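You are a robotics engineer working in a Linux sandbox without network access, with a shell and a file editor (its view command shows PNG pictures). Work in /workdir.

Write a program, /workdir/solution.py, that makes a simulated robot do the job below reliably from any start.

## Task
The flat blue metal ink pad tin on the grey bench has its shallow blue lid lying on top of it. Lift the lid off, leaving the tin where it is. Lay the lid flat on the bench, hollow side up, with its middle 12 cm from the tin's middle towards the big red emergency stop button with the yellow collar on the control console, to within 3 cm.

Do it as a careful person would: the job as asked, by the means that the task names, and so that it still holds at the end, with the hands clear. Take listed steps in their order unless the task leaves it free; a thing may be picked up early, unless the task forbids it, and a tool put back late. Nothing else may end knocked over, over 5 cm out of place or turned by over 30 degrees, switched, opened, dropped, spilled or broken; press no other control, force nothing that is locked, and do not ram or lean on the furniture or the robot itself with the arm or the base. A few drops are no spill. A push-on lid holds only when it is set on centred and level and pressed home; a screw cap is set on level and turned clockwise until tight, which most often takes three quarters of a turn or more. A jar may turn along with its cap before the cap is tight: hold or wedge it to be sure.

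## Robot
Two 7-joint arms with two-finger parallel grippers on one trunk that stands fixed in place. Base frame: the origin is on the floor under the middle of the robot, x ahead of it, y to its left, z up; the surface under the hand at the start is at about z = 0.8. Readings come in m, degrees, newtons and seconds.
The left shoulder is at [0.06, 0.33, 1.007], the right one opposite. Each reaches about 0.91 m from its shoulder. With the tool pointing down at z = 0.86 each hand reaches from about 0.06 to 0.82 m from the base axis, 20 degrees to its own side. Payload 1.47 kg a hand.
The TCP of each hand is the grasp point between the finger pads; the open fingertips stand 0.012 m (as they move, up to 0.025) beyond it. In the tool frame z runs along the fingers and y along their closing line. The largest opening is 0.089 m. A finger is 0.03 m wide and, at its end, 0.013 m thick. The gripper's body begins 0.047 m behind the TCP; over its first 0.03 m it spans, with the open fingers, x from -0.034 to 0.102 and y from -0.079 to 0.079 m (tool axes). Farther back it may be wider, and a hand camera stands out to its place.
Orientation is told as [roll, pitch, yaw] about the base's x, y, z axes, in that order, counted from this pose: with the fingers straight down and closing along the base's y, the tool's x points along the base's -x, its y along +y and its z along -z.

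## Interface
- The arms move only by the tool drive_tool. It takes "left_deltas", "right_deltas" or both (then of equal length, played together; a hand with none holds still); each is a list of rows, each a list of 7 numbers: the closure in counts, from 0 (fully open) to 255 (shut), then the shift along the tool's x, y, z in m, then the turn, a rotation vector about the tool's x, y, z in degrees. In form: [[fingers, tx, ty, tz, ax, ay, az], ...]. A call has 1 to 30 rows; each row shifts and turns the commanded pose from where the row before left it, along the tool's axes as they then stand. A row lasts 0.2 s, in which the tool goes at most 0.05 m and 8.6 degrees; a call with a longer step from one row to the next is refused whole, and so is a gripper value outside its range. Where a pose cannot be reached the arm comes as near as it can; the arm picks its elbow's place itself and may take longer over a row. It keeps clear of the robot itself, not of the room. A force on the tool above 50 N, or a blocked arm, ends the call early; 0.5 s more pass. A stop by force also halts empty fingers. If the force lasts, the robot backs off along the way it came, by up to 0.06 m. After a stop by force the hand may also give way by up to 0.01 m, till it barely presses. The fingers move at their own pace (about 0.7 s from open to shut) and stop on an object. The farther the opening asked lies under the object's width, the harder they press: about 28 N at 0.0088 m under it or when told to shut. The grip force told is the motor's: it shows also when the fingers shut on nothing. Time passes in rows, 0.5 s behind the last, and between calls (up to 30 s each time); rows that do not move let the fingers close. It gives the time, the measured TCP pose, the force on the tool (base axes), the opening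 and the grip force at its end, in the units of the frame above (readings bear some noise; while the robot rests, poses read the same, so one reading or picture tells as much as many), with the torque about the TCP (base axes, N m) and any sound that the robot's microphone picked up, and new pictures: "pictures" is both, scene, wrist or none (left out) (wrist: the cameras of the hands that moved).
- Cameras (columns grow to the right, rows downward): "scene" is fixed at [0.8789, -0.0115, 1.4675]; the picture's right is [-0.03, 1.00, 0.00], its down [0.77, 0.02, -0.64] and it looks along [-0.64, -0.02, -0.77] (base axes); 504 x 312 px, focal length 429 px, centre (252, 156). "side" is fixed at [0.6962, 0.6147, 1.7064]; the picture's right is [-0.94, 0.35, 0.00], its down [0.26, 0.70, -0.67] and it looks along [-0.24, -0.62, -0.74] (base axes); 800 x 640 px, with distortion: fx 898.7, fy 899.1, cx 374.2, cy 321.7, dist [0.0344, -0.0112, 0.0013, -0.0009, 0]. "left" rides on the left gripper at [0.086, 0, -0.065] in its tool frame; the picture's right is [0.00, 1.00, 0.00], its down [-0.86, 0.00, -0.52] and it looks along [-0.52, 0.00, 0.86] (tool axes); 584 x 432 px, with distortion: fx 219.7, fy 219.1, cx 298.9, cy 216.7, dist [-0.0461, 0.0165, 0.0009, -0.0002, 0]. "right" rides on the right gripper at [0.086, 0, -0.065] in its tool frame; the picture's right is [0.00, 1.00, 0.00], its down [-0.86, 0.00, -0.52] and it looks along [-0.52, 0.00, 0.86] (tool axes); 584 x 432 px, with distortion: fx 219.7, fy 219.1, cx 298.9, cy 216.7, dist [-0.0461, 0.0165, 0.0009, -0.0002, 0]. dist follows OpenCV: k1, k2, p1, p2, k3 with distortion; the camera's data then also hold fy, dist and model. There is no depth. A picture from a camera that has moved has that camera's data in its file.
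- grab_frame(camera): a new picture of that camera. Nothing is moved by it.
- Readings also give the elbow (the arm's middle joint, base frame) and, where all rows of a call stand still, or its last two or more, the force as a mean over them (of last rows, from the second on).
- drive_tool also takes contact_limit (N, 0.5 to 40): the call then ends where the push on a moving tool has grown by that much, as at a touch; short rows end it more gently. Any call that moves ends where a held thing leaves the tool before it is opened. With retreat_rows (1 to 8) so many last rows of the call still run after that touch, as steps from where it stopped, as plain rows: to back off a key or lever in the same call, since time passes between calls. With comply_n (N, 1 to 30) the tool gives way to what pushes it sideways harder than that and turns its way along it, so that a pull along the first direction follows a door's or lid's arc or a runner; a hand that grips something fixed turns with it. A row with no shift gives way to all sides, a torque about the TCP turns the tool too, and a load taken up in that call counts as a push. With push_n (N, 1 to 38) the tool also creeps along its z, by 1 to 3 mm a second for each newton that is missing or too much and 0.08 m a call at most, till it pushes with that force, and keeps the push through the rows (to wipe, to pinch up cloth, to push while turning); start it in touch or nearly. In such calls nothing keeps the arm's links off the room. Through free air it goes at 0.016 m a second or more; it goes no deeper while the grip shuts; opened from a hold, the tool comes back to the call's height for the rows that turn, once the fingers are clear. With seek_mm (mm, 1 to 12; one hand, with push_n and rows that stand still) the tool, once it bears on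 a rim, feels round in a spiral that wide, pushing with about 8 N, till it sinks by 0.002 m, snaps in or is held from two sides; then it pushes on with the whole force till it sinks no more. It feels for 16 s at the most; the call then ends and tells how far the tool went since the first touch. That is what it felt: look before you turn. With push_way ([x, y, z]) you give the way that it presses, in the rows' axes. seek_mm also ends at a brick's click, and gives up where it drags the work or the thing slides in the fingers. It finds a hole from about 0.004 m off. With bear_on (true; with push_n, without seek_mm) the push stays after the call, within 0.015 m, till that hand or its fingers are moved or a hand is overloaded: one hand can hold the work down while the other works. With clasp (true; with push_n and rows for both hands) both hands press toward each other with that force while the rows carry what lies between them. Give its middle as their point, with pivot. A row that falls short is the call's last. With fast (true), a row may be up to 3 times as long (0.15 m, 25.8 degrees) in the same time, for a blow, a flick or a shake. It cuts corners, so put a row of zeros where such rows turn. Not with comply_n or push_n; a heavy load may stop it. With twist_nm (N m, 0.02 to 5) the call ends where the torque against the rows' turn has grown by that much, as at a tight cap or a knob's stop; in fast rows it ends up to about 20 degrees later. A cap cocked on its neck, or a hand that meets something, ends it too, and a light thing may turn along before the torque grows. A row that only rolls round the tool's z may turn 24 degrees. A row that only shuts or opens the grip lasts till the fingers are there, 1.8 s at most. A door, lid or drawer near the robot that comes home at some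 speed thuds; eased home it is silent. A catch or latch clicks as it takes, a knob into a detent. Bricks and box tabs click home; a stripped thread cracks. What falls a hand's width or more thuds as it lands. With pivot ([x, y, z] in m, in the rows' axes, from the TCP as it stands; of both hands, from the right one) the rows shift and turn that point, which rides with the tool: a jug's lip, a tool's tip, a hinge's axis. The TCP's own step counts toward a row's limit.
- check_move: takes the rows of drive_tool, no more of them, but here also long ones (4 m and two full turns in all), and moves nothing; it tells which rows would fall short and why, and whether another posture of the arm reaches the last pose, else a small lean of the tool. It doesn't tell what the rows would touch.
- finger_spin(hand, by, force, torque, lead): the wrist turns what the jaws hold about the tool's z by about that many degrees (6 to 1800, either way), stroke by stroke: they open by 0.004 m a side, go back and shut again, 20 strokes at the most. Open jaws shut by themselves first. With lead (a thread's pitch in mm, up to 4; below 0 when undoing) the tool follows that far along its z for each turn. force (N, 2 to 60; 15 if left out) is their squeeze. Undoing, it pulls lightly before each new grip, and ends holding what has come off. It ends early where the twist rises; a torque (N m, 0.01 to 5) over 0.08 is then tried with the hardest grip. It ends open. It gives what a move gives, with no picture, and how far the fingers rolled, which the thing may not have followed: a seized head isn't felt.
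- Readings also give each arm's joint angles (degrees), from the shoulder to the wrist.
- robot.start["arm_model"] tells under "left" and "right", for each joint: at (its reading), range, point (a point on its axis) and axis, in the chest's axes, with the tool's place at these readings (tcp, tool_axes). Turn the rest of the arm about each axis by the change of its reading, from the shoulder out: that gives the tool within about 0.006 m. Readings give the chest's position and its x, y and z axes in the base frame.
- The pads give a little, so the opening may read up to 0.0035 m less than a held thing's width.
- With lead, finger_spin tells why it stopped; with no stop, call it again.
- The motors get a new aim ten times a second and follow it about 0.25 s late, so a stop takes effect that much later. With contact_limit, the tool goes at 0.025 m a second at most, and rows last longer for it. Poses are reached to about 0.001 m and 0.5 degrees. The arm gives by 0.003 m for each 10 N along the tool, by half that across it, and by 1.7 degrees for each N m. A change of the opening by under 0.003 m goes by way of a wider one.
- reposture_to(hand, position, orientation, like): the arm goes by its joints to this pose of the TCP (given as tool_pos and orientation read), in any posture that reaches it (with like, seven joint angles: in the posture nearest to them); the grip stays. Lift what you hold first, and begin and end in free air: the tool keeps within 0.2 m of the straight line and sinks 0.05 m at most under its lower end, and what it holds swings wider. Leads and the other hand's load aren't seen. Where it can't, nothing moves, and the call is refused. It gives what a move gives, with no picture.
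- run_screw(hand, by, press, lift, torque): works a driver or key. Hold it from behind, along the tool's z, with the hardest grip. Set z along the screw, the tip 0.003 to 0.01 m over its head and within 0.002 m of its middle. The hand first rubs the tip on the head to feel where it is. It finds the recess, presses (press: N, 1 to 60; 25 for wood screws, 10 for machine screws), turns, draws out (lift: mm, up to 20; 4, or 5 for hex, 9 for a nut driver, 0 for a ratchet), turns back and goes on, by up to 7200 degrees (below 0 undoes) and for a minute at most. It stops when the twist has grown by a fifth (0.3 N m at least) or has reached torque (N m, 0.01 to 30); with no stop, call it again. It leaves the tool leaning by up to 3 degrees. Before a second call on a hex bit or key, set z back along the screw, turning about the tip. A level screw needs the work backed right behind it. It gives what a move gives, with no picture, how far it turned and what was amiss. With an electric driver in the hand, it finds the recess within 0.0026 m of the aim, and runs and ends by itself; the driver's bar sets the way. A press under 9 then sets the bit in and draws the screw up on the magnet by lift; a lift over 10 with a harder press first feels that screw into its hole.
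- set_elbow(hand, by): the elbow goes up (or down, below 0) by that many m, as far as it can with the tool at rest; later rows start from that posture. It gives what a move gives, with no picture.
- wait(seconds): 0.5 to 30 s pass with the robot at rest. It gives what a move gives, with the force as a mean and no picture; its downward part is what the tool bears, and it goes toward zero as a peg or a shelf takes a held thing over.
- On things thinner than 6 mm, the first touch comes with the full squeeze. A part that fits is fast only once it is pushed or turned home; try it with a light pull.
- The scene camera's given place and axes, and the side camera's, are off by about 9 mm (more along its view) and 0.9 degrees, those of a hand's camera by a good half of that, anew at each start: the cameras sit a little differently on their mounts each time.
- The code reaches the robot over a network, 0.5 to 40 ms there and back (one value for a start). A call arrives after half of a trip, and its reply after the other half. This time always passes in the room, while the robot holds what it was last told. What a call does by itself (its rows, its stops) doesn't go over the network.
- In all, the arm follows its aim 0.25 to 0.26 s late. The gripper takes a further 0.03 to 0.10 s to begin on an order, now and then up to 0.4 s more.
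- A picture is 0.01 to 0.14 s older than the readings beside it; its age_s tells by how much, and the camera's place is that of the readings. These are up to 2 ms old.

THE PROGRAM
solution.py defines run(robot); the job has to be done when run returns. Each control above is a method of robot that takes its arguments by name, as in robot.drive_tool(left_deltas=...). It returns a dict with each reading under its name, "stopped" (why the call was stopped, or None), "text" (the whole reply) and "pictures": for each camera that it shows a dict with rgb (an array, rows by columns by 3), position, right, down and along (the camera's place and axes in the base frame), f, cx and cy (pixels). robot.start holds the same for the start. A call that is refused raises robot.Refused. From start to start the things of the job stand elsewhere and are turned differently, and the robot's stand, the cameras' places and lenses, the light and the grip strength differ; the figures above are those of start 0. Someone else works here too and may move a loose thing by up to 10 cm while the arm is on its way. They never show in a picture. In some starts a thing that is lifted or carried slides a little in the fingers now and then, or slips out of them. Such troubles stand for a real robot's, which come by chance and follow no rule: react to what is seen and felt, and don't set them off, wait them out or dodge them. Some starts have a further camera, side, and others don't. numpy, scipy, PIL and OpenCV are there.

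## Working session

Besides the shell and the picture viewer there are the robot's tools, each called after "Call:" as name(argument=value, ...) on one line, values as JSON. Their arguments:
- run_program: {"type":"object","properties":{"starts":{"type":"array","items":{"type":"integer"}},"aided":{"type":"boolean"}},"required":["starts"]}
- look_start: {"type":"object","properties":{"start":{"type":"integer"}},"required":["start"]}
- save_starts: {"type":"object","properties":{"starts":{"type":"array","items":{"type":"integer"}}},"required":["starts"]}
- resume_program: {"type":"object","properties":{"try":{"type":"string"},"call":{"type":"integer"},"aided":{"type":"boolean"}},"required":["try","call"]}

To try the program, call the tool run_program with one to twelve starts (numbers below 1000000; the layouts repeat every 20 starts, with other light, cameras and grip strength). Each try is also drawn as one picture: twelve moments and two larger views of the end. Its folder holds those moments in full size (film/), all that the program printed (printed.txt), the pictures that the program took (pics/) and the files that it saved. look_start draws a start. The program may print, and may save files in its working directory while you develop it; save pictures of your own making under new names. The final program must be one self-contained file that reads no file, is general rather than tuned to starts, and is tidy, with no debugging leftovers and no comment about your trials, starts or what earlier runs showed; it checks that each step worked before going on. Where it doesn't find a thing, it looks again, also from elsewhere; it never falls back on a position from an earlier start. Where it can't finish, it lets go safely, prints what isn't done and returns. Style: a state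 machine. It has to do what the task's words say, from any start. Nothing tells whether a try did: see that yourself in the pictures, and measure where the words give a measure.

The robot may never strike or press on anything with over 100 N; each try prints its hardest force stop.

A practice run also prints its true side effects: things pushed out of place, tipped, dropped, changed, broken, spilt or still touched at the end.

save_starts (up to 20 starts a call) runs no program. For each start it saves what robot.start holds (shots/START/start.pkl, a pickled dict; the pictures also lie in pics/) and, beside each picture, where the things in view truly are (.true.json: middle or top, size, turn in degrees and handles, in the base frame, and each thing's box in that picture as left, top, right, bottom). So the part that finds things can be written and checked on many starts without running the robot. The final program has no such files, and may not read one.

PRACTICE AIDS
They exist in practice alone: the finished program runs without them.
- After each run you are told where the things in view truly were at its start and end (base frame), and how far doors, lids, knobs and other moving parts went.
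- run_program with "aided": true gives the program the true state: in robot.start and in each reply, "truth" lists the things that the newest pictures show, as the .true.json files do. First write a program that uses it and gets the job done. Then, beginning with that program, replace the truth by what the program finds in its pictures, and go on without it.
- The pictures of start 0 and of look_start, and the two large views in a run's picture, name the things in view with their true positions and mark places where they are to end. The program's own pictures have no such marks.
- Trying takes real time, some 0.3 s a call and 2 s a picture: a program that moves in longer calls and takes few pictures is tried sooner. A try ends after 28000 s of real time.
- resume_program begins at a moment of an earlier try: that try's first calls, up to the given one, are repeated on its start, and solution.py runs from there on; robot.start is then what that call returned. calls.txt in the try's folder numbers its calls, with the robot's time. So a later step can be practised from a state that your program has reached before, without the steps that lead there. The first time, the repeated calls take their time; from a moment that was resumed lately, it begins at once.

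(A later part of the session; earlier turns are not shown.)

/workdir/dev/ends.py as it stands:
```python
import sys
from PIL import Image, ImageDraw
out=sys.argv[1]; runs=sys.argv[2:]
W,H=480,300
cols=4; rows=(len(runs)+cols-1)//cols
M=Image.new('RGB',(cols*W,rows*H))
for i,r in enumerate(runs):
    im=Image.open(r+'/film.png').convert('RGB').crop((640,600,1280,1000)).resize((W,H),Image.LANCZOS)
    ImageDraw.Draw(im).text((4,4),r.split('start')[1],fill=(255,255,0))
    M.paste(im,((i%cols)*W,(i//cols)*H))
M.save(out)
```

View /workdir/ends013.png

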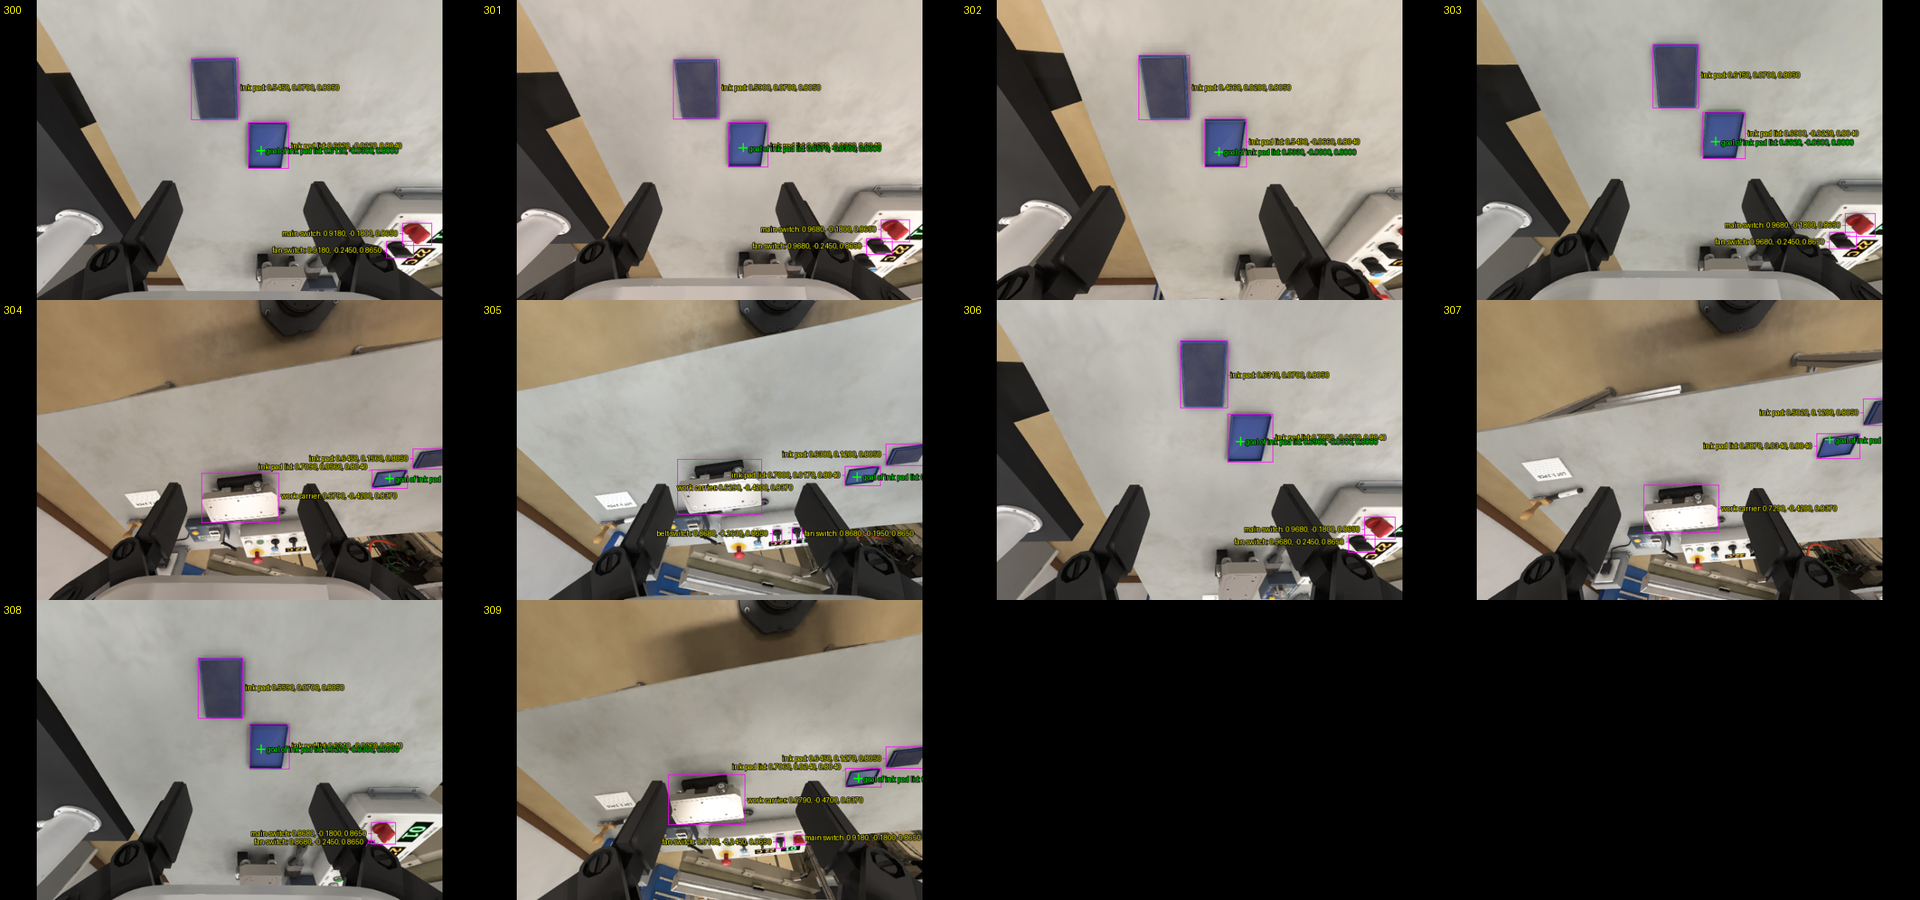

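Call:
run_program(starts=[310,311,312,313,314,315,316,317,318,319])

```text
start 310: the program ran to its end; ended at 31 s after 29 calls; force stops 0; side effects: none; picture: runs/014_start310/film.png
truly, at the start (base frame, m): ink pad lid middle [0.648, 0.12, 0.815], turned -90.0 degrees; grey bench top top [0.75, -0.27, 0.8], turned -90.0 degrees; ink pad middle [0.648, 0.12, 0.805], turned -90.0 degrees; work carrier middle [0.729, -0.42, 0.837], turned -90.0 degrees
truly, at the end (base frame, m): ink pad lid middle [0.721, 0.026, 0.804], turned -65.0 degrees; grey bench top top [0.75, -0.27, 0.8], turned -90.0 degrees; ink pad middle [0.648, 0.12, 0.805], turned -90.0 degrees; fan switch middle [0.968, -0.195, 0.865], turned to 0.0 degrees (shut 0.0, open 120.0); work carrier middle [0.729, -0.42, 0.837], turned -90.0 degrees
truly, parts that move: main switch turns from 0 (shut) to 90 (open) degrees: 90 at the start, 90 to 90 on the way, 90 at the end; fan switch turns from 0 (shut) to 120 (open) degrees: 0 at the start, 0 to 0 on the way, 0 at the end; belt switch turns from -50 (shut) to 50 (open) degrees: 0 at the start, 0 to 0 on the way, 0 at the end; table direction switch turns from 0 (shut) to 90 (open) degrees: 0 at the start, 0 to 0 on the way, 0 at the end
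Done: the lid lies hollow side up, 1 mm from its place.

start 311: the program ran to its end; ended at 30 s after 27 calls; force stops 0; side effects: none; picture: runs/014_start311/film.png
truly, at the start (base frame, m): ink pad lid middle [0.486, 0.07, 0.815], turned -90.0 degrees; grey bench top top [0.7, -0.32, 0.8], turned -90.0 degrees; ink pad middle [0.486, 0.07, 0.805], turned -90.0 degrees; work carrier middle [0.679, -0.47, 0.837], turned -90.0 degrees
truly, at the end (base frame, m): ink pad lid middle [0.568, -0.017, 0.804], turned -90.0 degrees; grey bench top top [0.7, -0.32, 0.8], turned -90.0 degrees; ink pad middle [0.486, 0.07, 0.805], turned -90.0 degrees
truly, parts that move: tester contact arm turns from 0 (shut) to 150 (open) degrees: 150 at the start, 150 to 150 on the way, 150 at the end
Done: the lid lies hollow side up, 3 mm from its place.

start 312: the program ran to its end; ended at 33 s after 30 calls; force stops 0; side effects: none; picture: runs/014_start312/film.png
truly, at the start (base frame, m): ink pad lid middle [0.548, 0.12, 0.815], turned -90.0 degrees; grey bench top top [0.75, -0.27, 0.8], turned -90.0 degrees; ink pad middle [0.548, 0.12, 0.805], turned -90.0 degrees; work carrier middle [0.729, -0.42, 0.837], turned -90.0 degrees
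truly, at the end (base frame, m): ink pad lid middle [0.631, 0.034, 0.804], turned -91.0 degrees; grey bench top top [0.75, -0.27, 0.8], turned -90.0 degrees; ink pad middle [0.548, 0.12, 0.805], turned -90.0 degrees; work carrier middle [0.729, -0.42, 0.837], turned -90.0 degrees
truly, parts that move: main switch turns from 0 (shut) to 90 (open) degrees: 90 at the start, 90 to 90 on the way, 90 at the end; fan switch turns from 0 (shut) to 120 (open) degrees: 0 at the start, 0 to 0 on the way, 0 at the end; belt switch turns from -50 (shut) to 50 (open) degrees: 0 at the start, 0 to 0 on the way, 0 at the end
Done: the lid lies hollow side up, 0 mm from its place.

start 313: the program ran to its end; ended at 31 s after 29 calls; force stops 0; side effects: none; picture: runs/014_start313/film.png
truly, at the start (base frame, m): ink pad lid middle [0.574, 0.07, 0.815], turned -90.0 degrees; grey bench top top [0.7, -0.32, 0.8], turned -90.0 degrees; ink pad middle [0.574, 0.07, 0.805], turned -90.0 degrees; work carrier middle [0.679, -0.47, 0.837], turned -90.0 degrees
truly, at the end (base frame, m): ink pad lid middle [0.647, -0.024, 0.804], turned -90.0 degrees; grey bench top top [0.7, -0.32, 0.8], turned -90.0 degrees; ink pad middle [0.574, 0.07, 0.805], turned -90.0 degrees; main switch middle [0.918, -0.18, 0.865], turned to 90.0 degrees (shut 0.0, open 90.0); fan switch middle [0.918, -0.245, 0.865], turned to 0.0 degrees (shut 0.0, open 120.0)
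truly, parts that move: tester contact arm turns from 0 (shut) to 150 (open) degrees: 150 at the start, 150 to 150 on the way, 150 at the end; main switch turns from 0 (shut) to 90 (open) degrees: 90 at the start, 90 to 90 on the way, 90 at the end; fan switch turns from 0 (shut) to 120 (open) degrees: 0 at the start, 0 to 0 on the way, 0 at the end; belt switch turns from -50 (shut) to 50 (open) degrees: 0 at the start, 0 to 0 on the way, 0 at the end; table direction switch turns from 0 (shut) to 90 (open) degrees: 0 at the start, 0 to 0 on the way, 0 at the end
Done: the lid lies hollow side up, 2 mm from its place.

start 314: the program ran to its end; ended at 31 s after 28 calls; force stops 0; side effects: none; picture: runs/014_start314/film.png
truly, at the start (base frame, m): ink pad lid middle [0.58, 0.12, 0.815], turned -90.0 degrees; grey bench top top [0.75, -0.27, 0.8], turned -90.0 degrees; ink pad middle [0.58, 0.12, 0.805], turned -90.0 degrees
truly, at the end (base frame, m): ink pad lid middle [0.658, 0.03, 0.804], turned -91.0 degrees; grey bench top top [0.75, -0.27, 0.8], turned -90.0 degrees; ink pad middle [0.58, 0.12, 0.805], turned -90.0 degrees; main switch middle [0.968, -0.13, 0.865], turned to 90.0 degrees (shut 0.0, open 90.0); work carrier middle [0.729, -0.42, 0.837], turned -90.0 degrees
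truly, parts that move: main switch turns from 0 (shut) to 90 (open) degrees: 90 at the start, 90 to 90 on the way, 90 at the end; fan switch turns from 0 (shut) to 120 (open) degrees: 0 at the start, 0 to 0 on the way, 0 at the end; belt switch turns from -50 (shut) to 50 (open) degrees: 0 at the start, 0 to 0 on the way, 0 at the end
Done: the lid lies hollow side up, 1 mm from its place.

start 315: the program ran to its end; ended at 32 s after 29 calls; force stops 0; side effects: none; picture: runs/014_start315/film.png
truly, at the start (base frame, m): ink pad lid middle [0.478, 0.12, 0.815], turned -90.0 degrees; grey bench top top [0.7, -0.27, 0.8], turned -90.0 degrees; ink pad middle [0.478, 0.12, 0.805], turned -90.0 degrees; work carrier middle [0.679, -0.42, 0.837], turned -90.0 degrees
truly, at the end (base frame, m): ink pad lid middle [0.561, 0.033, 0.804], turned -91.0 degrees; grey bench top top [0.7, -0.27, 0.8], turned -90.0 degrees; ink pad middle [0.478, 0.12, 0.805], turned -90.0 degrees; work carrier middle [0.679, -0.42, 0.837], turned -90.0 degrees
truly, parts that move: tester contact arm turns from 0 (shut) to 150 (open) degrees: 150 at the start, 150 to 150 on the way, 150 at the end; main switch turns from 0 (shut) to 90 (open) degrees: 90 at the start, 90 to 90 on the way, 90 at the end; fan switch turns from 0 (shut) to 120 (open) degrees: 0 at the start, 0 to 0 on the way, 0 at the end
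Done: the lid lies hollow side up, 2 mm from its place.

start 316: the program ran to its end; ended at 32 s after 27 calls; force stops 0; side effects: none; picture: runs/014_start316/film.png
truly, at the start (base frame, m): ink pad lid middle [0.531, 0.02, 0.815], turned -90.0 degrees; grey bench top top [0.7, -0.37, 0.8], turned -90.0 degrees; ink pad middle [0.531, 0.02, 0.805], turned -90.0 degrees
truly, at the end (base frame, m): ink pad lid middle [0.61, -0.071, 0.804], turned -89.0 degrees; grey bench top top [0.7, -0.37, 0.8], turned -90.0 degrees; ink pad middle [0.531, 0.02, 0.805], turned -90.0 degrees; main switch middle [0.918, -0.23, 0.865], turned to 90.0 degrees (shut 0.0, open 90.0)
truly, parts that move: tester contact arm turns from 0 (shut) to 150 (open) degrees: 150 at the start, 150 to 150 on the way, 150 at the end; belt switch turns from -50 (shut) to 50 (open) degrees: 0 at the start, 0 to 0 on the way, 0 at the end; main switch turns from 0 (shut) to 90 (open) degrees: 90 at the start, 90 to 90 on the way, 90 at the end
Done: the lid lies hollow side up, 1 mm from its place.

start 317: the program ran to its end; ended at 31 s after 27 calls; force stops 0; side effects: none; picture: runs/014_start317/film.png
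truly, at the start (base frame, m): ink pad lid middle [0.645, 0.083, 0.815], turned -90.0 degrees; grey bench top top [0.7, -0.37, 0.8], turned -90.0 degrees; ink pad middle [0.645, 0.083, 0.805], turned -90.0 degrees
truly, at the end (base frame, m): ink pad lid middle [0.707, -0.021, 0.804], turned -90.0 degrees; grey bench top top [0.7, -0.37, 0.8], turned -90.0 degrees; ink pad middle [0.645, 0.083, 0.805], turned -90.0 degrees; main switch middle [0.918, -0.23, 0.865], turned to 90.0 degrees (shut 0.0, open 90.0)
truly, parts that move: tester contact arm turns from 0 (shut) to 150 (open) degrees: 150 at the start, 150 to 150 on the way, 150 at the end; main switch turns from 0 (shut) to 90 (open) degrees: 90 at the start, 90 to 90 on the way, 90 at the end; belt switch turns from -50 (shut) to 50 (open) degrees: 0 at the start, 0 to 0 on the way, 0 at the end
Done: the lid lies hollow side up, 1 mm from its place.

start 318: the program ran to its end; ended at 32 s after 28 calls; force stops 0; side effects: none; picture: runs/014_start318/film.png
truly, at the start (base frame, m): ink pad lid middle [0.561, 0.07, 0.815], turned -90.0 degrees; grey bench top top [0.75, -0.32, 0.8], turned -90.0 degrees; ink pad middle [0.561, 0.07, 0.805], turned -90.0 degrees; work carrier middle [0.729, -0.47, 0.837], turned -90.0 degrees
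truly, at the end (base frame, m): ink pad lid middle [0.642, -0.02, 0.804], turned -91.0 degrees; grey bench top top [0.75, -0.32, 0.8], turned -90.0 degrees; ink pad middle [0.561, 0.07, 0.805], turned -90.0 degrees; main switch middle [0.968, -0.18, 0.865], turned to 90.0 degrees (shut 0.0, open 90.0)
truly, parts that move: main switch turns from 0 (shut) to 90 (open) degrees: 90 at the start, 90 to 90 on the way, 90 at the end
Done: the lid lies hollow side up, 4 mm from its place.

start 319: the program ran to its end; ended at 31 s after 29 calls; force stops 0; side effects: none; picture: runs/014_start319/film.png
truly, at the start (base frame, m): ink pad lid middle [0.626, 0.12, 0.815], turned -90.0 degrees; grey bench top top [0.65, -0.27, 0.8], turned -90.0 degrees; ink pad middle [0.626, 0.12, 0.805], turned -90.0 degrees; work carrier middle [0.629, -0.42, 0.837], turned -90.0 degrees; main switch middle [0.868, -0.13, 0.865], turned to 90.0 degrees (shut 0.0, open 90.0); fan switch middle [0.868, -0.195, 0.865], turned to 0.0 degrees (shut 0.0, open 120.0); belt switch middle [0.868, -0.263, 0.865], turned to 0.0 degrees (shut -50.0, open 50.0); dusting brush middle [0.76, -0.392, 0.808], turned -90.0 degrees; table direction switch middle [0.868, -0.33, 0.865], turned to 0.0 degrees (shut 0.0, open 90.0)
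truly, at the end (base frame, m): ink pad lid middle [0.689, 0.017, 0.804], turned -90.0 degrees; grey bench top top [0.65, -0.27, 0.8], turned -90.0 degrees; ink pad middle [0.626, 0.12, 0.805], turned -90.0 degrees; main switch middle [0.868, -0.13, 0.865], turned to 90.0 degrees (shut 0.0, open 90.0); work carrier middle [0.629, -0.42, 0.837], turned -90.0 degrees; fan switch middle [0.868, -0.195, 0.865], turned to 0.0 degrees (shut 0.0, open 120.0); belt switch middle [0.868, -0.263, 0.865], turned to 0.0 degrees (shut -50.0, open 50.0)
truly, parts that move: main switch turns from 0 (shut) to 90 (open) degrees: 90 at the start, 90 to 90 on the way, 90 at the end; fan switch turns from 0 (shut) to 120 (open) degrees: 0 at the start, 0 to 0 on the way, 0 at the end; belt switch turns from -50 (shut) to 50 (open) degrees: 0 at the start, 0 to 0 on the way, 0 at the end; table direction switch turns from 0 (shut) to 90 (open) degrees: 0 at the start, 0 to 0 on the way, 0 at the end; tester contact arm turns from 0 (shut) to 150 (open) degrees: 150 at the start, 150 to 150 on the way, 150 at the end; reset button slides from 0 (shut) to 4 (open) mm: -0 at the start, -0 to -0 on the way, -0 at the end; index button slides from 0 (shut) to 4 (open) mm: -0 at the start, -0 to -0 on the way, -0 at the end
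Done: the lid lies hollow side up, 1 mm from its place.
```

```bash
cd /workdir && python - <<'EOF'
import numpy as np
D={310:((.648,.12),(.721,.026),(.75,-.27)),311:((.486,.07),(.568,-.017),(.7,-.32)),312:((.548,.12),(.631,.034),(.75,-.27)),313:((.574,.07),(.647,-.024),(.7,-.32)),314:((.58,.12),(.658,.03),(.75,-.27)),315:((.478,.12),(.561,.033),(.7,-.27)),316:((.531,.02),(.61,-.071),(.7,-.37)),317:((.645,.083),(.707,-.021),(.7,-.37)),318:((.561,.07),(.642,-.02),(.75,-.32)),319:((.626,.12),(.689,.017),(.65,-.27))}
for k,(t,l,b) in D.items():
    t,l,b=map(np.array,(t,l,b)); btn=b+[.288,-.138]; g=t+.12*(btn-t)/np.linalg.norm(btn-t)
    print(k,'dist %.0f'%(1000*np.linalg.norm(l-t)),'from button-based spot %.0f'%(1000*np.linalg.norm(l-g)),'from mark %.0f'%(1000*np.linalg.norm(l-t-[.067,-.1])))
EOF
cut -c1-220 runs/014_start318/calls.txt; grep -il "left the tool\|thud" runs/01[34]_*/calls.txt; python dev/ends.py ends014.png runs/014_start31?; cmp solution.py dev/main.py && echo same
```

```text
310 dist 119 from button-based spot 3 from mark 8
311 dist 120 from button-based spot 1 from mark 20
312 dist 120 from button-based spot 2 from mark 21
313 dist 119 from button-based spot 1 from mark 8
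314 dist 119 from button-based spot 1 from mark 15
315 dist 120 from button-based spot 1 from mark 21
316 dist 121 from button-based spot 1 from mark 15
317 dist 121 from button-based spot 2 from mark 6
318 dist 121 from button-based spot 1 from mark 17
319 dist 121 from button-based spot 2 from mark 5
1 2.1 s drive_tool
2 3.9 s drive_tool
3 3.9 s grab_frame
4 6.0 s drive_tool
5 6.0 s grab_frame
6 6.5 s check_move
7 10.4 s drive_tool
8 10.4 s grab_frame
9 10.8 s check_move
10 12.5 s drive_tool
11 13.4 s drive_tool
12 13.4 s grab_frame
13 13.8 s check_move
14 14.7 s drive_tool
15 16.7 s drive_tool
16 17.6 s drive_tool
17 17.6 s grab_frame
18 18.8 s drive_tool
19 20.3 s drive_tool
20 20.4 s grab_frame
21 22.7 s drive_tool
22 24.4 s drive_tool
23 27.4 s drive_tool
24 28.3 s drive_tool
25 29.6 s drive_tool
26 30.8 s drive_tool
27 31.9 s drive_tool
28 32.0 s grab_frame
same
```

View /workdir/runs/014_start310/film.png

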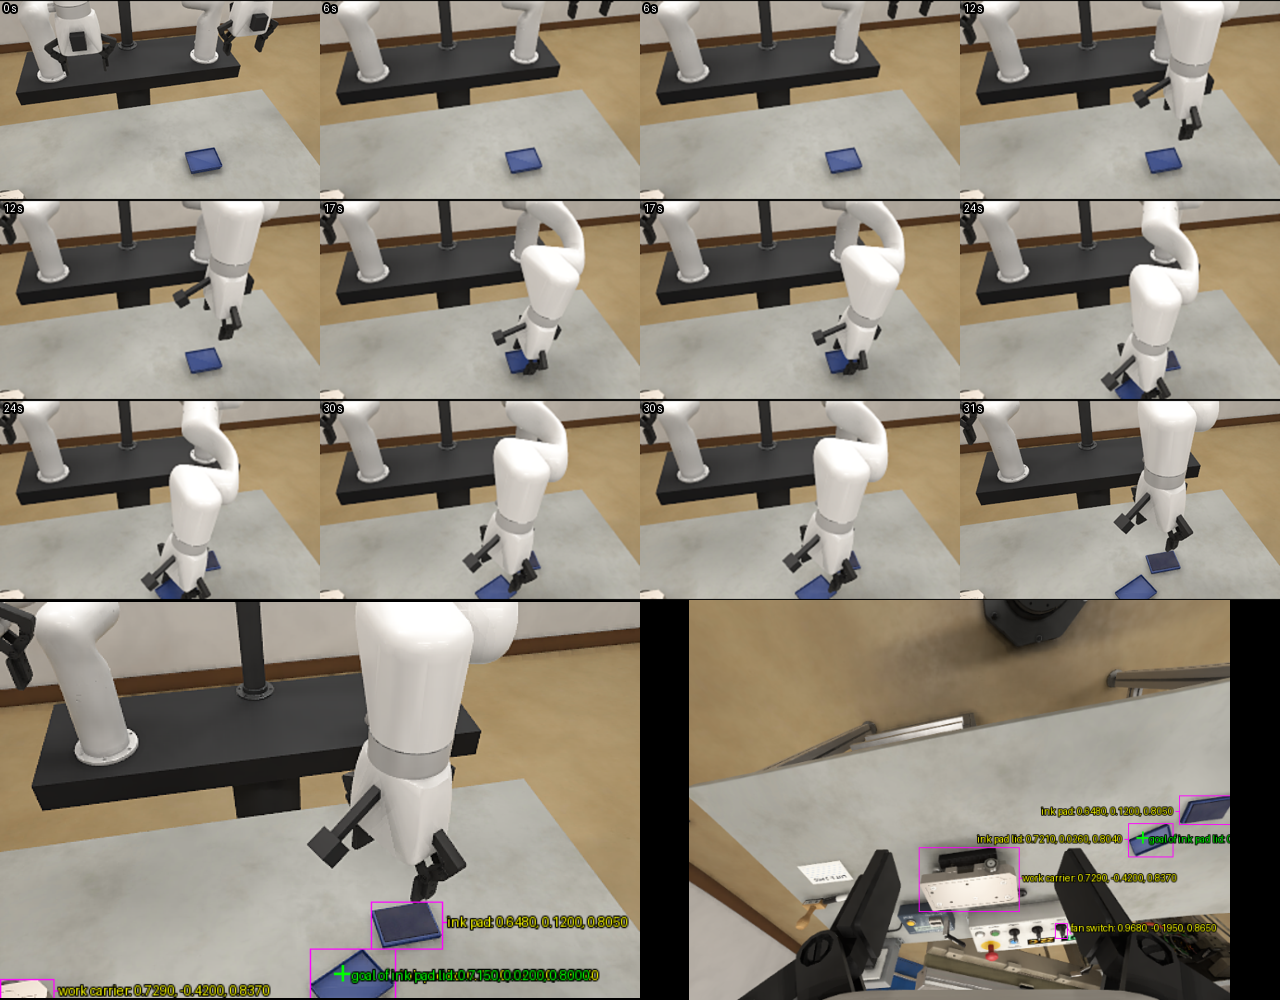

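Call:
run_program(starts=[5123,70444,91806,230567,418009,555550,604782,777731,812395,933317,998864,146026])

```text
start 5123: the program ran to its end; ended at 30 s after 27 calls; force stops 0; side effects: none; picture: runs/015_start5123/film.png
truly, at the start (base frame, m): ink pad lid middle [0.615, 0.07, 0.815], turned -90.0 degrees; grey bench top top [0.75, -0.32, 0.8], turned -90.0 degrees; ink pad middle [0.615, 0.07, 0.805], turned -90.0 degrees
truly, at the end (base frame, m): ink pad lid middle [0.691, -0.024, 0.804], turned -90.0 degrees; grey bench top top [0.75, -0.32, 0.8], turned -90.0 degrees; ink pad middle [0.615, 0.07, 0.805], turned -90.0 degrees; main switch middle [0.968, -0.18, 0.865], turned to 90.0 degrees (shut 0.0, open 90.0); fan switch middle [0.968, -0.245, 0.865], turned to 0.0 degrees (shut 0.0, open 120.0)
truly, parts that move: main switch turns from 0 (shut) to 90 (open) degrees: 90 at the start, 90 to 90 on the way, 90 at the end; fan switch turns from 0 (shut) to 120 (open) degrees: 0 at the start, 0 to 0 on the way, 0 at the end
Done: the lid lies hollow side up, 1 mm from its place.

start 70444: the program ran to its end; ended at 32 s after 28 calls; force stops 0; side effects: none; picture: runs/015_start70444/film.png
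truly, at the start (base frame, m): ink pad lid middle [0.645, 0.156, 0.815], turned -90.0 degrees; grey bench top top [0.7, -0.27, 0.8], turned -90.0 degrees; ink pad middle [0.645, 0.156, 0.805], turned -90.0 degrees; work carrier middle [0.679, -0.42, 0.837], turned -90.0 degrees
truly, at the end (base frame, m): ink pad lid middle [0.709, 0.055, 0.804], turned -90.0 degrees; grey bench top top [0.7, -0.27, 0.8], turned -90.0 degrees; ink pad middle [0.645, 0.156, 0.805], turned -90.0 degrees; work carrier middle [0.679, -0.42, 0.837], turned -90.0 degrees
truly, parts that move: tester contact arm turns from 0 (shut) to 150 (open) degrees: 150 at the start, 150 to 150 on the way, 150 at the end; main switch turns from 0 (shut) to 90 (open) degrees: 90 at the start, 90 to 90 on the way, 90 at the end; fan switch turns from 0 (shut) to 120 (open) degrees: 0 at the start, 0 to 0 on the way, 0 at the end; belt switch turns from -50 (shut) to 50 (open) degrees: 0 at the start, 0 to 0 on the way, 0 at the end; table direction switch turns from 0 (shut) to 90 (open) degrees: 0 at the start, 0 to 0 on the way, 0 at the end
Done: the lid lies hollow side up, 1 mm from its place.

start 91806: the program ran to its end; ended at 34 s after 29 calls; force stops 0; side effects: none; picture: runs/015_start91806/film.png
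truly, at the start (base frame, m): ink pad lid middle [0.631, 0.07, 0.815], turned -90.0 degrees; grey bench top top [0.75, -0.32, 0.8], turned -90.0 degrees; ink pad middle [0.631, 0.07, 0.805], turned -90.0 degrees
truly, at the end (base frame, m): ink pad lid middle [0.705, -0.025, 0.804], turned -90.0 degrees; grey bench top top [0.75, -0.32, 0.8], turned -90.0 degrees; ink pad middle [0.631, 0.07, 0.805], turned -90.0 degrees; main switch middle [0.968, -0.18, 0.865], turned to 90.0 degrees (shut 0.0, open 90.0); fan switch middle [0.968, -0.245, 0.865], turned to 0.0 degrees (shut 0.0, open 120.0)
truly, parts that move: main switch turns from 0 (shut) to 90 (open) degrees: 90 at the start, 90 to 90 on the way, 90 at the end; fan switch turns from 0 (shut) to 120 (open) degrees: 0 at the start, 0 to 0 on the way, 0 at the end
Done: the lid lies hollow side up, 1 mm from its place.

start 230567: the program ran to its end; ended at 32 s after 33 calls; force stops 0; side effects: none; picture: runs/015_start230567/film.png
truly, at the start (base frame, m): ink pad lid middle [0.502, 0.12, 0.815], turned -90.0 degrees; grey bench top top [0.75, -0.27, 0.8], turned -90.0 degrees; ink pad middle [0.502, 0.12, 0.805], turned -90.0 degrees
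truly, at the end (base frame, m): ink pad lid middle [0.587, 0.037, 0.804], turned -91.0 degrees; grey bench top top [0.75, -0.27, 0.8], turned -90.0 degrees; ink pad middle [0.502, 0.12, 0.805], turned -90.0 degrees; work carrier middle [0.729, -0.42, 0.837], turned -90.0 degrees
truly, parts that move: main switch turns from 0 (shut) to 90 (open) degrees: 90 at the start, 90 to 90 on the way, 90 at the end; fan switch turns from 0 (shut) to 120 (open) degrees: 0 at the start, 0 to 0 on the way, 0 at the end
Done: the lid lies hollow side up, 1 mm from its place.

start 418009: the program ran to its end; ended at 33 s after 31 calls; force stops 0; side effects: none; picture: runs/015_start418009/film.png
truly, at the start (base frame, m): ink pad lid middle [0.645, 0.127, 0.815], turned -90.0 degrees; grey bench top top [0.7, -0.32, 0.8], turned -90.0 degrees; ink pad middle [0.645, 0.127, 0.805], turned -90.0 degrees
truly, at the end (base frame, m): ink pad lid middle [0.707, 0.025, 0.804], turned -90.0 degrees; grey bench top top [0.7, -0.32, 0.8], turned -90.0 degrees; ink pad middle [0.645, 0.127, 0.805], turned -90.0 degrees; work carrier middle [0.679, -0.47, 0.837], turned -90.0 degrees; fan switch middle [0.918, -0.245, 0.865], turned to 0.0 degrees (shut 0.0, open 120.0)
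truly, parts that move: tester contact arm turns from 0 (shut) to 150 (open) degrees: 150 at the start, 150 to 150 on the way, 150 at the end; main switch turns from 0 (shut) to 90 (open) degrees: 90 at the start, 90 to 90 on the way, 90 at the end; fan switch turns from 0 (shut) to 120 (open) degrees: 0 at the start, 0 to 0 on the way, 0 at the end; belt switch turns from -50 (shut) to 50 (open) degrees: 0 at the start, 0 to 0 on the way, 0 at the end
Done: the lid lies hollow side up, 1 mm from its place.

start 555550: the program ran to its end; ended at 31 s after 28 calls; force stops 0; side effects: none; picture: runs/015_start555550/film.png
truly, at the start (base frame, m): ink pad lid middle [0.648, 0.12, 0.815], turned -90.0 degrees; grey bench top top [0.75, -0.27, 0.8], turned -90.0 degrees; ink pad middle [0.648, 0.12, 0.805], turned -90.0 degrees; work carrier middle [0.729, -0.42, 0.837], turned -90.0 degrees
truly, at the end (base frame, m): ink pad lid middle [0.718, 0.025, 0.804], turned -65.0 degrees; grey bench top top [0.75, -0.27, 0.8], turned -90.0 degrees; ink pad middle [0.648, 0.12, 0.805], turned -90.0 degrees; main switch middle [0.968, -0.13, 0.865], turned to 90.0 degrees (shut 0.0, open 90.0); fan switch middle [0.968, -0.195, 0.865], turned to 0.0 degrees (shut 0.0, open 120.0); work carrier middle [0.729, -0.42, 0.837], turned -90.0 degrees
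truly, parts that move: main switch turns from 0 (shut) to 90 (open) degrees: 90 at the start, 90 to 90 on the way, 90 at the end; fan switch turns from 0 (shut) to 120 (open) degrees: 0 at the start, 0 to 0 on the way, 0 at the end; belt switch turns from -50 (shut) to 50 (open) degrees: 0 at the start, 0 to 0 on the way, 0 at the end; table direction switch turns from 0 (shut) to 90 (open) degrees: 0 at the start, 0 to 0 on the way, 0 at the end
Done: the lid lies hollow side up, 1 mm from its place.

start 604782: the program ran to its end; ended at 36 s after 31 calls; force stops 0; side effects: none; picture: runs/015_start604782/film.png
truly, at the start (base frame, m): ink pad lid middle [0.466, 0.02, 0.815], turned -90.0 degrees; grey bench top top [0.7, -0.37, 0.8], turned -90.0 degrees; ink pad middle [0.466, 0.02, 0.805], turned -90.0 degrees; work carrier middle [0.679, -0.52, 0.837], turned -90.0 degrees
truly, at the end (base frame, m): ink pad lid middle [0.55, -0.064, 0.804], turned -91.0 degrees; grey bench top top [0.7, -0.37, 0.8], turned -90.0 degrees; ink pad middle [0.466, 0.02, 0.805], turned -90.0 degrees
truly, parts that move: tester contact arm turns from 0 (shut) to 150 (open) degrees: 150 at the start, 150 to 150 on the way, 150 at the end
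Done: the lid lies hollow side up, 1 mm from its place.

start 777731: the program ran to its end; ended at 32 s after 28 calls; force stops 0; side effects: none; picture: runs/015_start777731/film.png
truly, at the start (base frame, m): ink pad lid middle [0.486, 0.07, 0.815], turned -90.0 degrees; grey bench top top [0.7, -0.32, 0.8], turned -90.0 degrees; ink pad middle [0.486, 0.07, 0.805], turned -90.0 degrees
truly, at the end (base frame, m): ink pad lid middle [0.568, -0.018, 0.804], turned -90.0 degrees; grey bench top top [0.7, -0.32, 0.8], turned -90.0 degrees; ink pad middle [0.486, 0.07, 0.805], turned -90.0 degrees
truly, parts that move: tester contact arm turns from 0 (shut) to 150 (open) degrees: 150 at the start, 150 to 150 on the way, 150 at the end
Done: the lid lies hollow side up, 3 mm from its place.

start 812395: the program ran to its end; ended at 32 s after 29 calls; force stops 0; side effects: none; picture: runs/015_start812395/film.png
truly, at the start (base frame, m): ink pad lid middle [0.478, 0.12, 0.815], turned -90.0 degrees; grey bench top top [0.7, -0.27, 0.8], turned -90.0 degrees; ink pad middle [0.478, 0.12, 0.805], turned -90.0 degrees; work carrier middle [0.679, -0.42, 0.837], turned -90.0 degrees
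truly, at the end (base frame, m): ink pad lid middle [0.562, 0.035, 0.804], turned -90.0 degrees; grey bench top top [0.7, -0.27, 0.8], turned -90.0 degrees; ink pad middle [0.478, 0.12, 0.805], turned -90.0 degrees; work carrier middle [0.679, -0.42, 0.837], turned -90.0 degrees
truly, parts that move: tester contact arm turns from 0 (shut) to 150 (open) degrees: 150 at the start, 150 to 150 on the way, 150 at the end; main switch turns from 0 (shut) to 90 (open) degrees: 90 at the start, 90 to 90 on the way, 90 at the end; fan switch turns from 0 (shut) to 120 (open) degrees: 0 at the start, 0 to 0 on the way, 0 at the end
Done: the lid lies hollow side up, 1 mm from its place.

start 933317: the program ran to its end; ended at 34 s after 28 calls; force stops 0; side effects: none; picture: runs/015_start933317/film.png
truly, at the start (base frame, m): ink pad lid middle [0.645, 0.083, 0.815], turned -90.0 degrees; grey bench top top [0.7, -0.37, 0.8], turned -90.0 degrees; ink pad middle [0.645, 0.083, 0.805], turned -90.0 degrees
truly, at the end (base frame, m): ink pad lid middle [0.707, -0.019, 0.804], turned -90.0 degrees; grey bench top top [0.7, -0.37, 0.8], turned -90.0 degrees; ink pad middle [0.645, 0.083, 0.805], turned -90.0 degrees; main switch middle [0.918, -0.23, 0.865], turned to 90.0 degrees (shut 0.0, open 90.0); fan switch middle [0.918, -0.295, 0.865], turned to 0.0 degrees (shut 0.0, open 120.0)
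truly, parts that move: tester contact arm turns from 0 (shut) to 150 (open) degrees: 150 at the start, 150 to 150 on the way, 150 at the end; main switch turns from 0 (shut) to 90 (open) degrees: 90 at the start, 90 to 90 on the way, 90 at the end; fan switch turns from 0 (shut) to 120 (open) degrees: 0 at the start, 0 to 0 on the way, 0 at the end; belt switch turns from -50 (shut) to 50 (open) degrees: 0 at the start, 0 to 0 on the way, 0 at the end
Done: the lid lies hollow side up, 1 mm from its place.

start 998864: the program ran to its end; ended at 31 s after 29 calls; force stops 0; side effects: none; picture: runs/015_start998864/film.png
truly, at the start (base frame, m): ink pad lid middle [0.645, 0.156, 0.815], turned -90.0 degrees; grey bench top top [0.7, -0.27, 0.8], turned -90.0 degrees; ink pad middle [0.645, 0.156, 0.805], turned -90.0 degrees; work carrier middle [0.679, -0.42, 0.837], turned -90.0 degrees
truly, at the end (base frame, m): ink pad lid middle [0.707, 0.053, 0.804], turned -91.0 degrees; grey bench top top [0.7, -0.27, 0.8], turned -90.0 degrees; ink pad middle [0.645, 0.156, 0.805], turned -90.0 degrees; main switch middle [0.918, -0.13, 0.865], turned to 90.0 degrees (shut 0.0, open 90.0); work carrier middle [0.679, -0.42, 0.837], turned -90.0 degrees; fan switch middle [0.918, -0.195, 0.865], turned to 0.0 degrees (shut 0.0, open 120.0)
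truly, parts that move: tester contact arm turns from 0 (shut) to 150 (open) degrees: 150 at the start, 150 to 150 on the way, 150 at the end; main switch turns from 0 (shut) to 90 (open) degrees: 90 at the start, 90 to 90 on the way, 90 at the end; fan switch turns from 0 (shut) to 120 (open) degrees: 0 at the start, 0 to 0 on the way, 0 at the end; belt switch turns from -50 (shut) to 50 (open) degrees: 0 at the start, 0 to 0 on the way, 0 at the end; table direction switch turns from 0 (shut) to 90 (open) degrees: 0 at the start, 0 to 0 on the way, 0 at the end
Done: the lid lies hollow side up, 1 mm from its place.

start 146026: the program ran to its end; ended at 33 s after 28 calls; force stops 0; side effects: none; picture: runs/015_start146026/film.png
truly, at the start (base frame, m): ink pad lid middle [0.631, 0.07, 0.815], turned -90.0 degrees; grey bench top top [0.75, -0.32, 0.8], turned -90.0 degrees; ink pad middle [0.631, 0.07, 0.805], turned -90.0 degrees
truly, at the end (base frame, m): ink pad lid middle [0.705, -0.025, 0.804], turned -90.0 degrees; grey bench top top [0.75, -0.32, 0.8], turned -90.0 degrees; ink pad middle [0.631, 0.07, 0.805], turned -90.0 degrees; main switch middle [0.968, -0.18, 0.865], turned to 90.0 degrees (shut 0.0, open 90.0); fan switch middle [0.968, -0.245, 0.865], turned to 0.0 degrees (shut 0.0, open 120.0)
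truly, parts that move: main switch turns from 0 (shut) to 90 (open) degrees: 90 at the start, 90 to 90 on the way, 90 at the end; fan switch turns from 0 (shut) to 120 (open) degrees: 0 at the start, 0 to 0 on the way, 0 at the end
Done: the lid lies hollow side up, 1 mm from its place.
```

View /workdir/ends014.png

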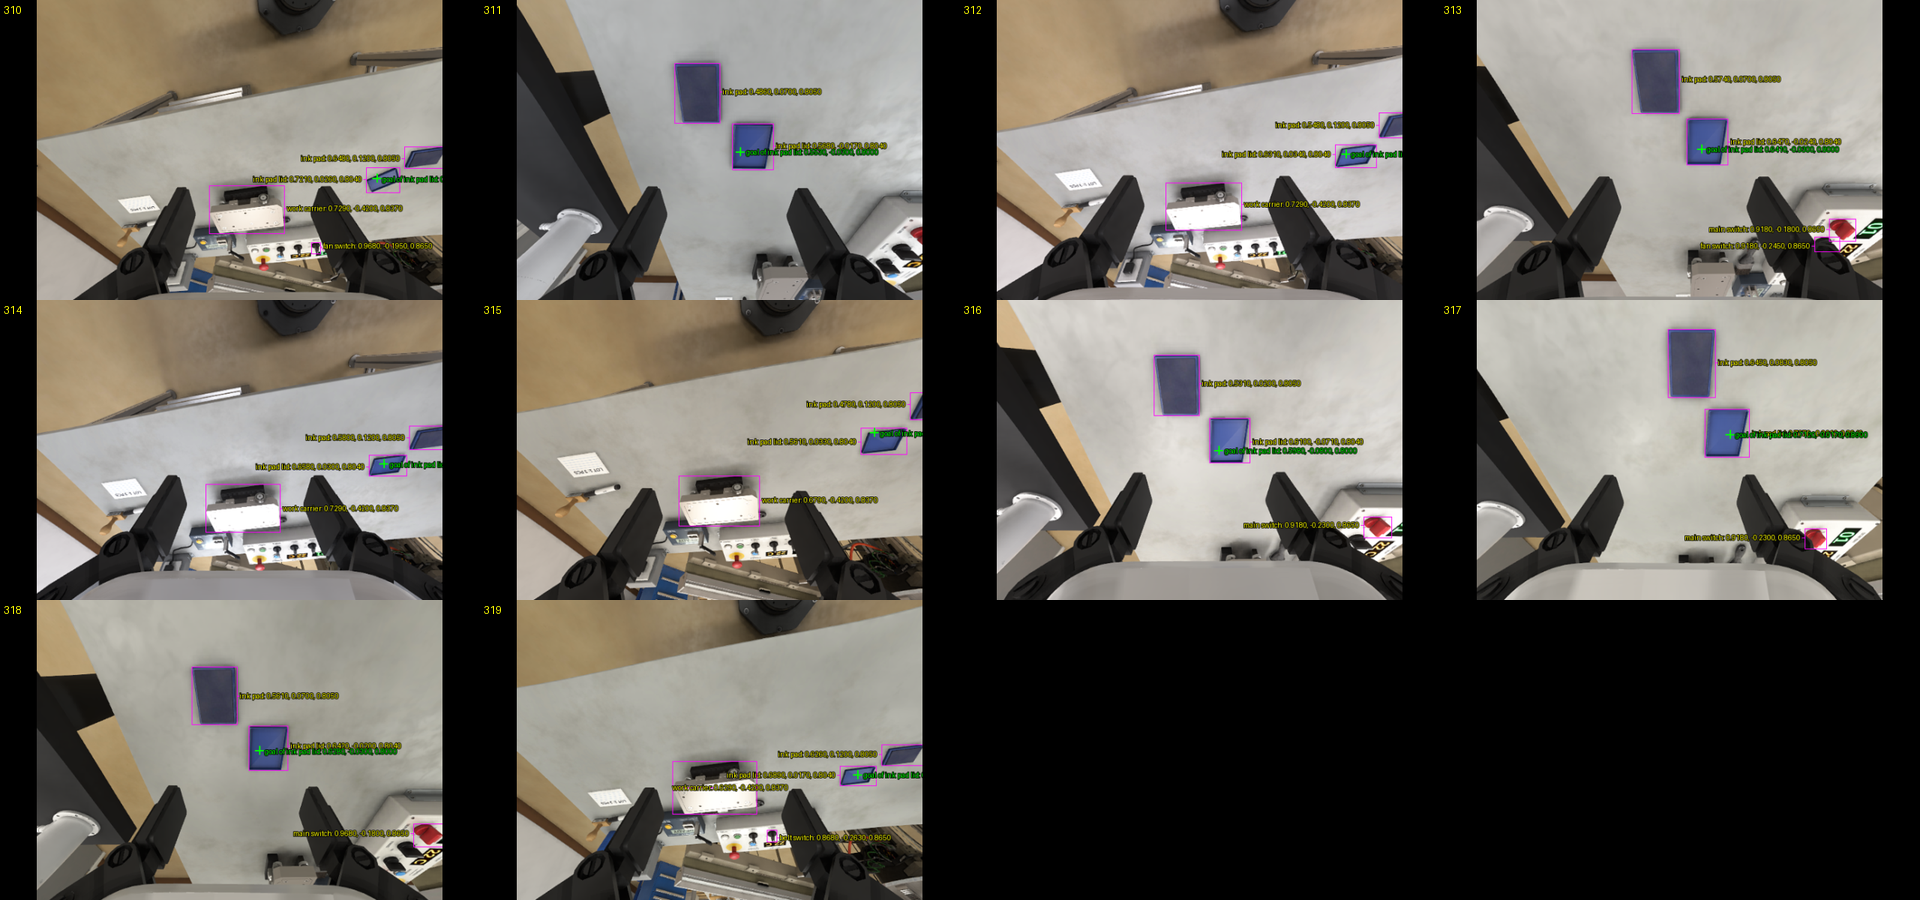

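```bash
cd /workdir && python - <<'EOF'
import numpy as np
D={5123:((.615,.07),(.691,-.024),(.75,-.32)),70444:((.645,.156),(.709,.055),(.7,-.27)),91806:((.631,.07),(.705,-.025),(.75,-.32)),230567:((.502,.12),(.587,.037),(.75,-.27)),418009:((.645,.127),(.707,.025),(.7,-.32)),555550:((.648,.12),(.718,.025),(.75,-.27)),604782:((.466,.02),(.55,-.064),(.7,-.37)),777731:((.486,.07),(.568,-.018),(.7,-.32)),812395:((.478,.12),(.562,.035),(.7,-.27)),933317:((.645,.083),(.707,-.019),(.7,-.37)),998864:((.645,.156),(.707,.053),(.7,-.27)),146026:((.631,.07),(.705,-.025),(.75,-.32))}
for k,(t,l,b) in D.items():
    t,l,b=map(np.array,(t,l,b)); btn=b+[.288,-.138]; g=t+.12*(btn-t)/np.linalg.norm(btn-t)
    print(k,'dist %.0f'%(1000*np.linalg.norm(l-t)),'from button-based spot %.0f'%(1000*np.linalg.norm(l-g)),'from mark %.0f'%(1000*np.linalg.norm(l-t-[.067,-.1])))
EOF
for r in runs/01[345]_*; do echo -n "$r "; awk '{printf "%s", substr($4,1,1)}' $r/calls.txt; echo; done
python dev/ends.py ends015.png runs/015_*
grep -n -i "truth\|open(\|pickle\|debug\|trial\|TODO" solution.py; python -m pyflakes solution.py 2>&1 | head -3; cmp solution.py runs/015_start5123/solution.py && echo "same as tried"
```

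```text
5123 dist 121 from button-based spot 1 from mark 11
70444 dist 120 from button-based spot 2 from mark 3
91806 dist 120 from button-based spot 1 from mark 9
230567 dist 119 from button-based spot 1 from mark 25
418009 dist 119 from button-based spot 2 from mark 5
555550 dist 118 from button-based spot 2 from mark 6
604782 dist 119 from button-based spot 1 from mark 23
777731 dist 120 from button-based spot 1 from mark 19
812395 dist 120 from button-based spot 1 from mark 23
933317 dist 119 from button-based spot 3 from mark 5
998864 dist 120 from button-based spot 1 from mark 6
146026 dist 120 from button-based spot 1 from mark 9
runs/013_start300 ddgdgcdgcddgcdddgddgdddddddg
runs/013_start301 ddgdgcdgcddgcddgddgdddddddg
runs/013_start302 ddgdgcdgcddgcdddgddgdddddddg
runs/013_start303 ddgdgcdgcddgcddddgddgdddddddg
runs/013_start304 ddgdgdcdgcddgcddgddgdddddddg
runs/013_start305 ddgdgdccdgcddgcdddgddgdddddddg
runs/013_start306 ddgdgcdgcddgcdddgddgdddddddg
runs/013_start307 ddgdgdcdgcddgcdddgddgdddddddg
runs/013_start308 ddgdgcdgcddgcddddgddgdddddddg
runs/013_start309 ddgdgdcdgcddgcdddgddgdddddddg
runs/014_start310 ddgdgdccdgcddgcddgddgdddddddg
runs/014_start311 ddgdgcdgcddgcddgddgdddddddg
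runs/014_start312 ddgdgdcdgcddgcddddgddgdddddddg
runs/014_start313 ddgdgcddgcddgcdddgddgdddddddg
runs/014_start314 ddgdgdcdgcddgcddgddgdddddddg
runs/014_start315 ddgdgdccdgcddgcddgddgdddddddg
runs/014_start316 ddgdgcdgcddgcddgddgdddddddg
runs/014_start317 ddgdgcdgcddgcddgddgdddddddg
runs/014_start318 ddgdgcdgcddgcdddgddgdddddddg
runs/014_start319 ddgdgdccdgcddgcddgddgdddddddg
runs/015_start146026 ddgdgcdgcddgcdddgddgdddddddg
runs/015_start230567 ddgdgdccdgcddgcdgcdddgddgdddddddg
runs/015_start418009 ddgdgdccdgcddgcddddgddgdddddddg
runs/015_start5123 ddgdgcdgcddgcddgddgdddddddg
runs/015_start555550 ddgdgdcdgcddgcddgddgdddddddg
runs/015_start604782 ddgdgcdgcddgcdgcdddgddgdddddddg
runs/015_start70444 ddgdgdcdgcddgcddgddgdddddddg
runs/015_start777731 ddgdgcdgcddgcdddgddgdddddddg
runs/015_start812395 ddgdgdcdgcddgcdddgddgdddddddg
runs/015_start91806 ddgdgcdgcddgcddddgddgdddddddg
runs/015_start933317 ddgdgcdgcddgcdddgddgdddddddg
runs/015_start998864 ddgdgdccdgcddgcddgddgdddddddg
python3.13: No module named pyflakes
same as tried
```

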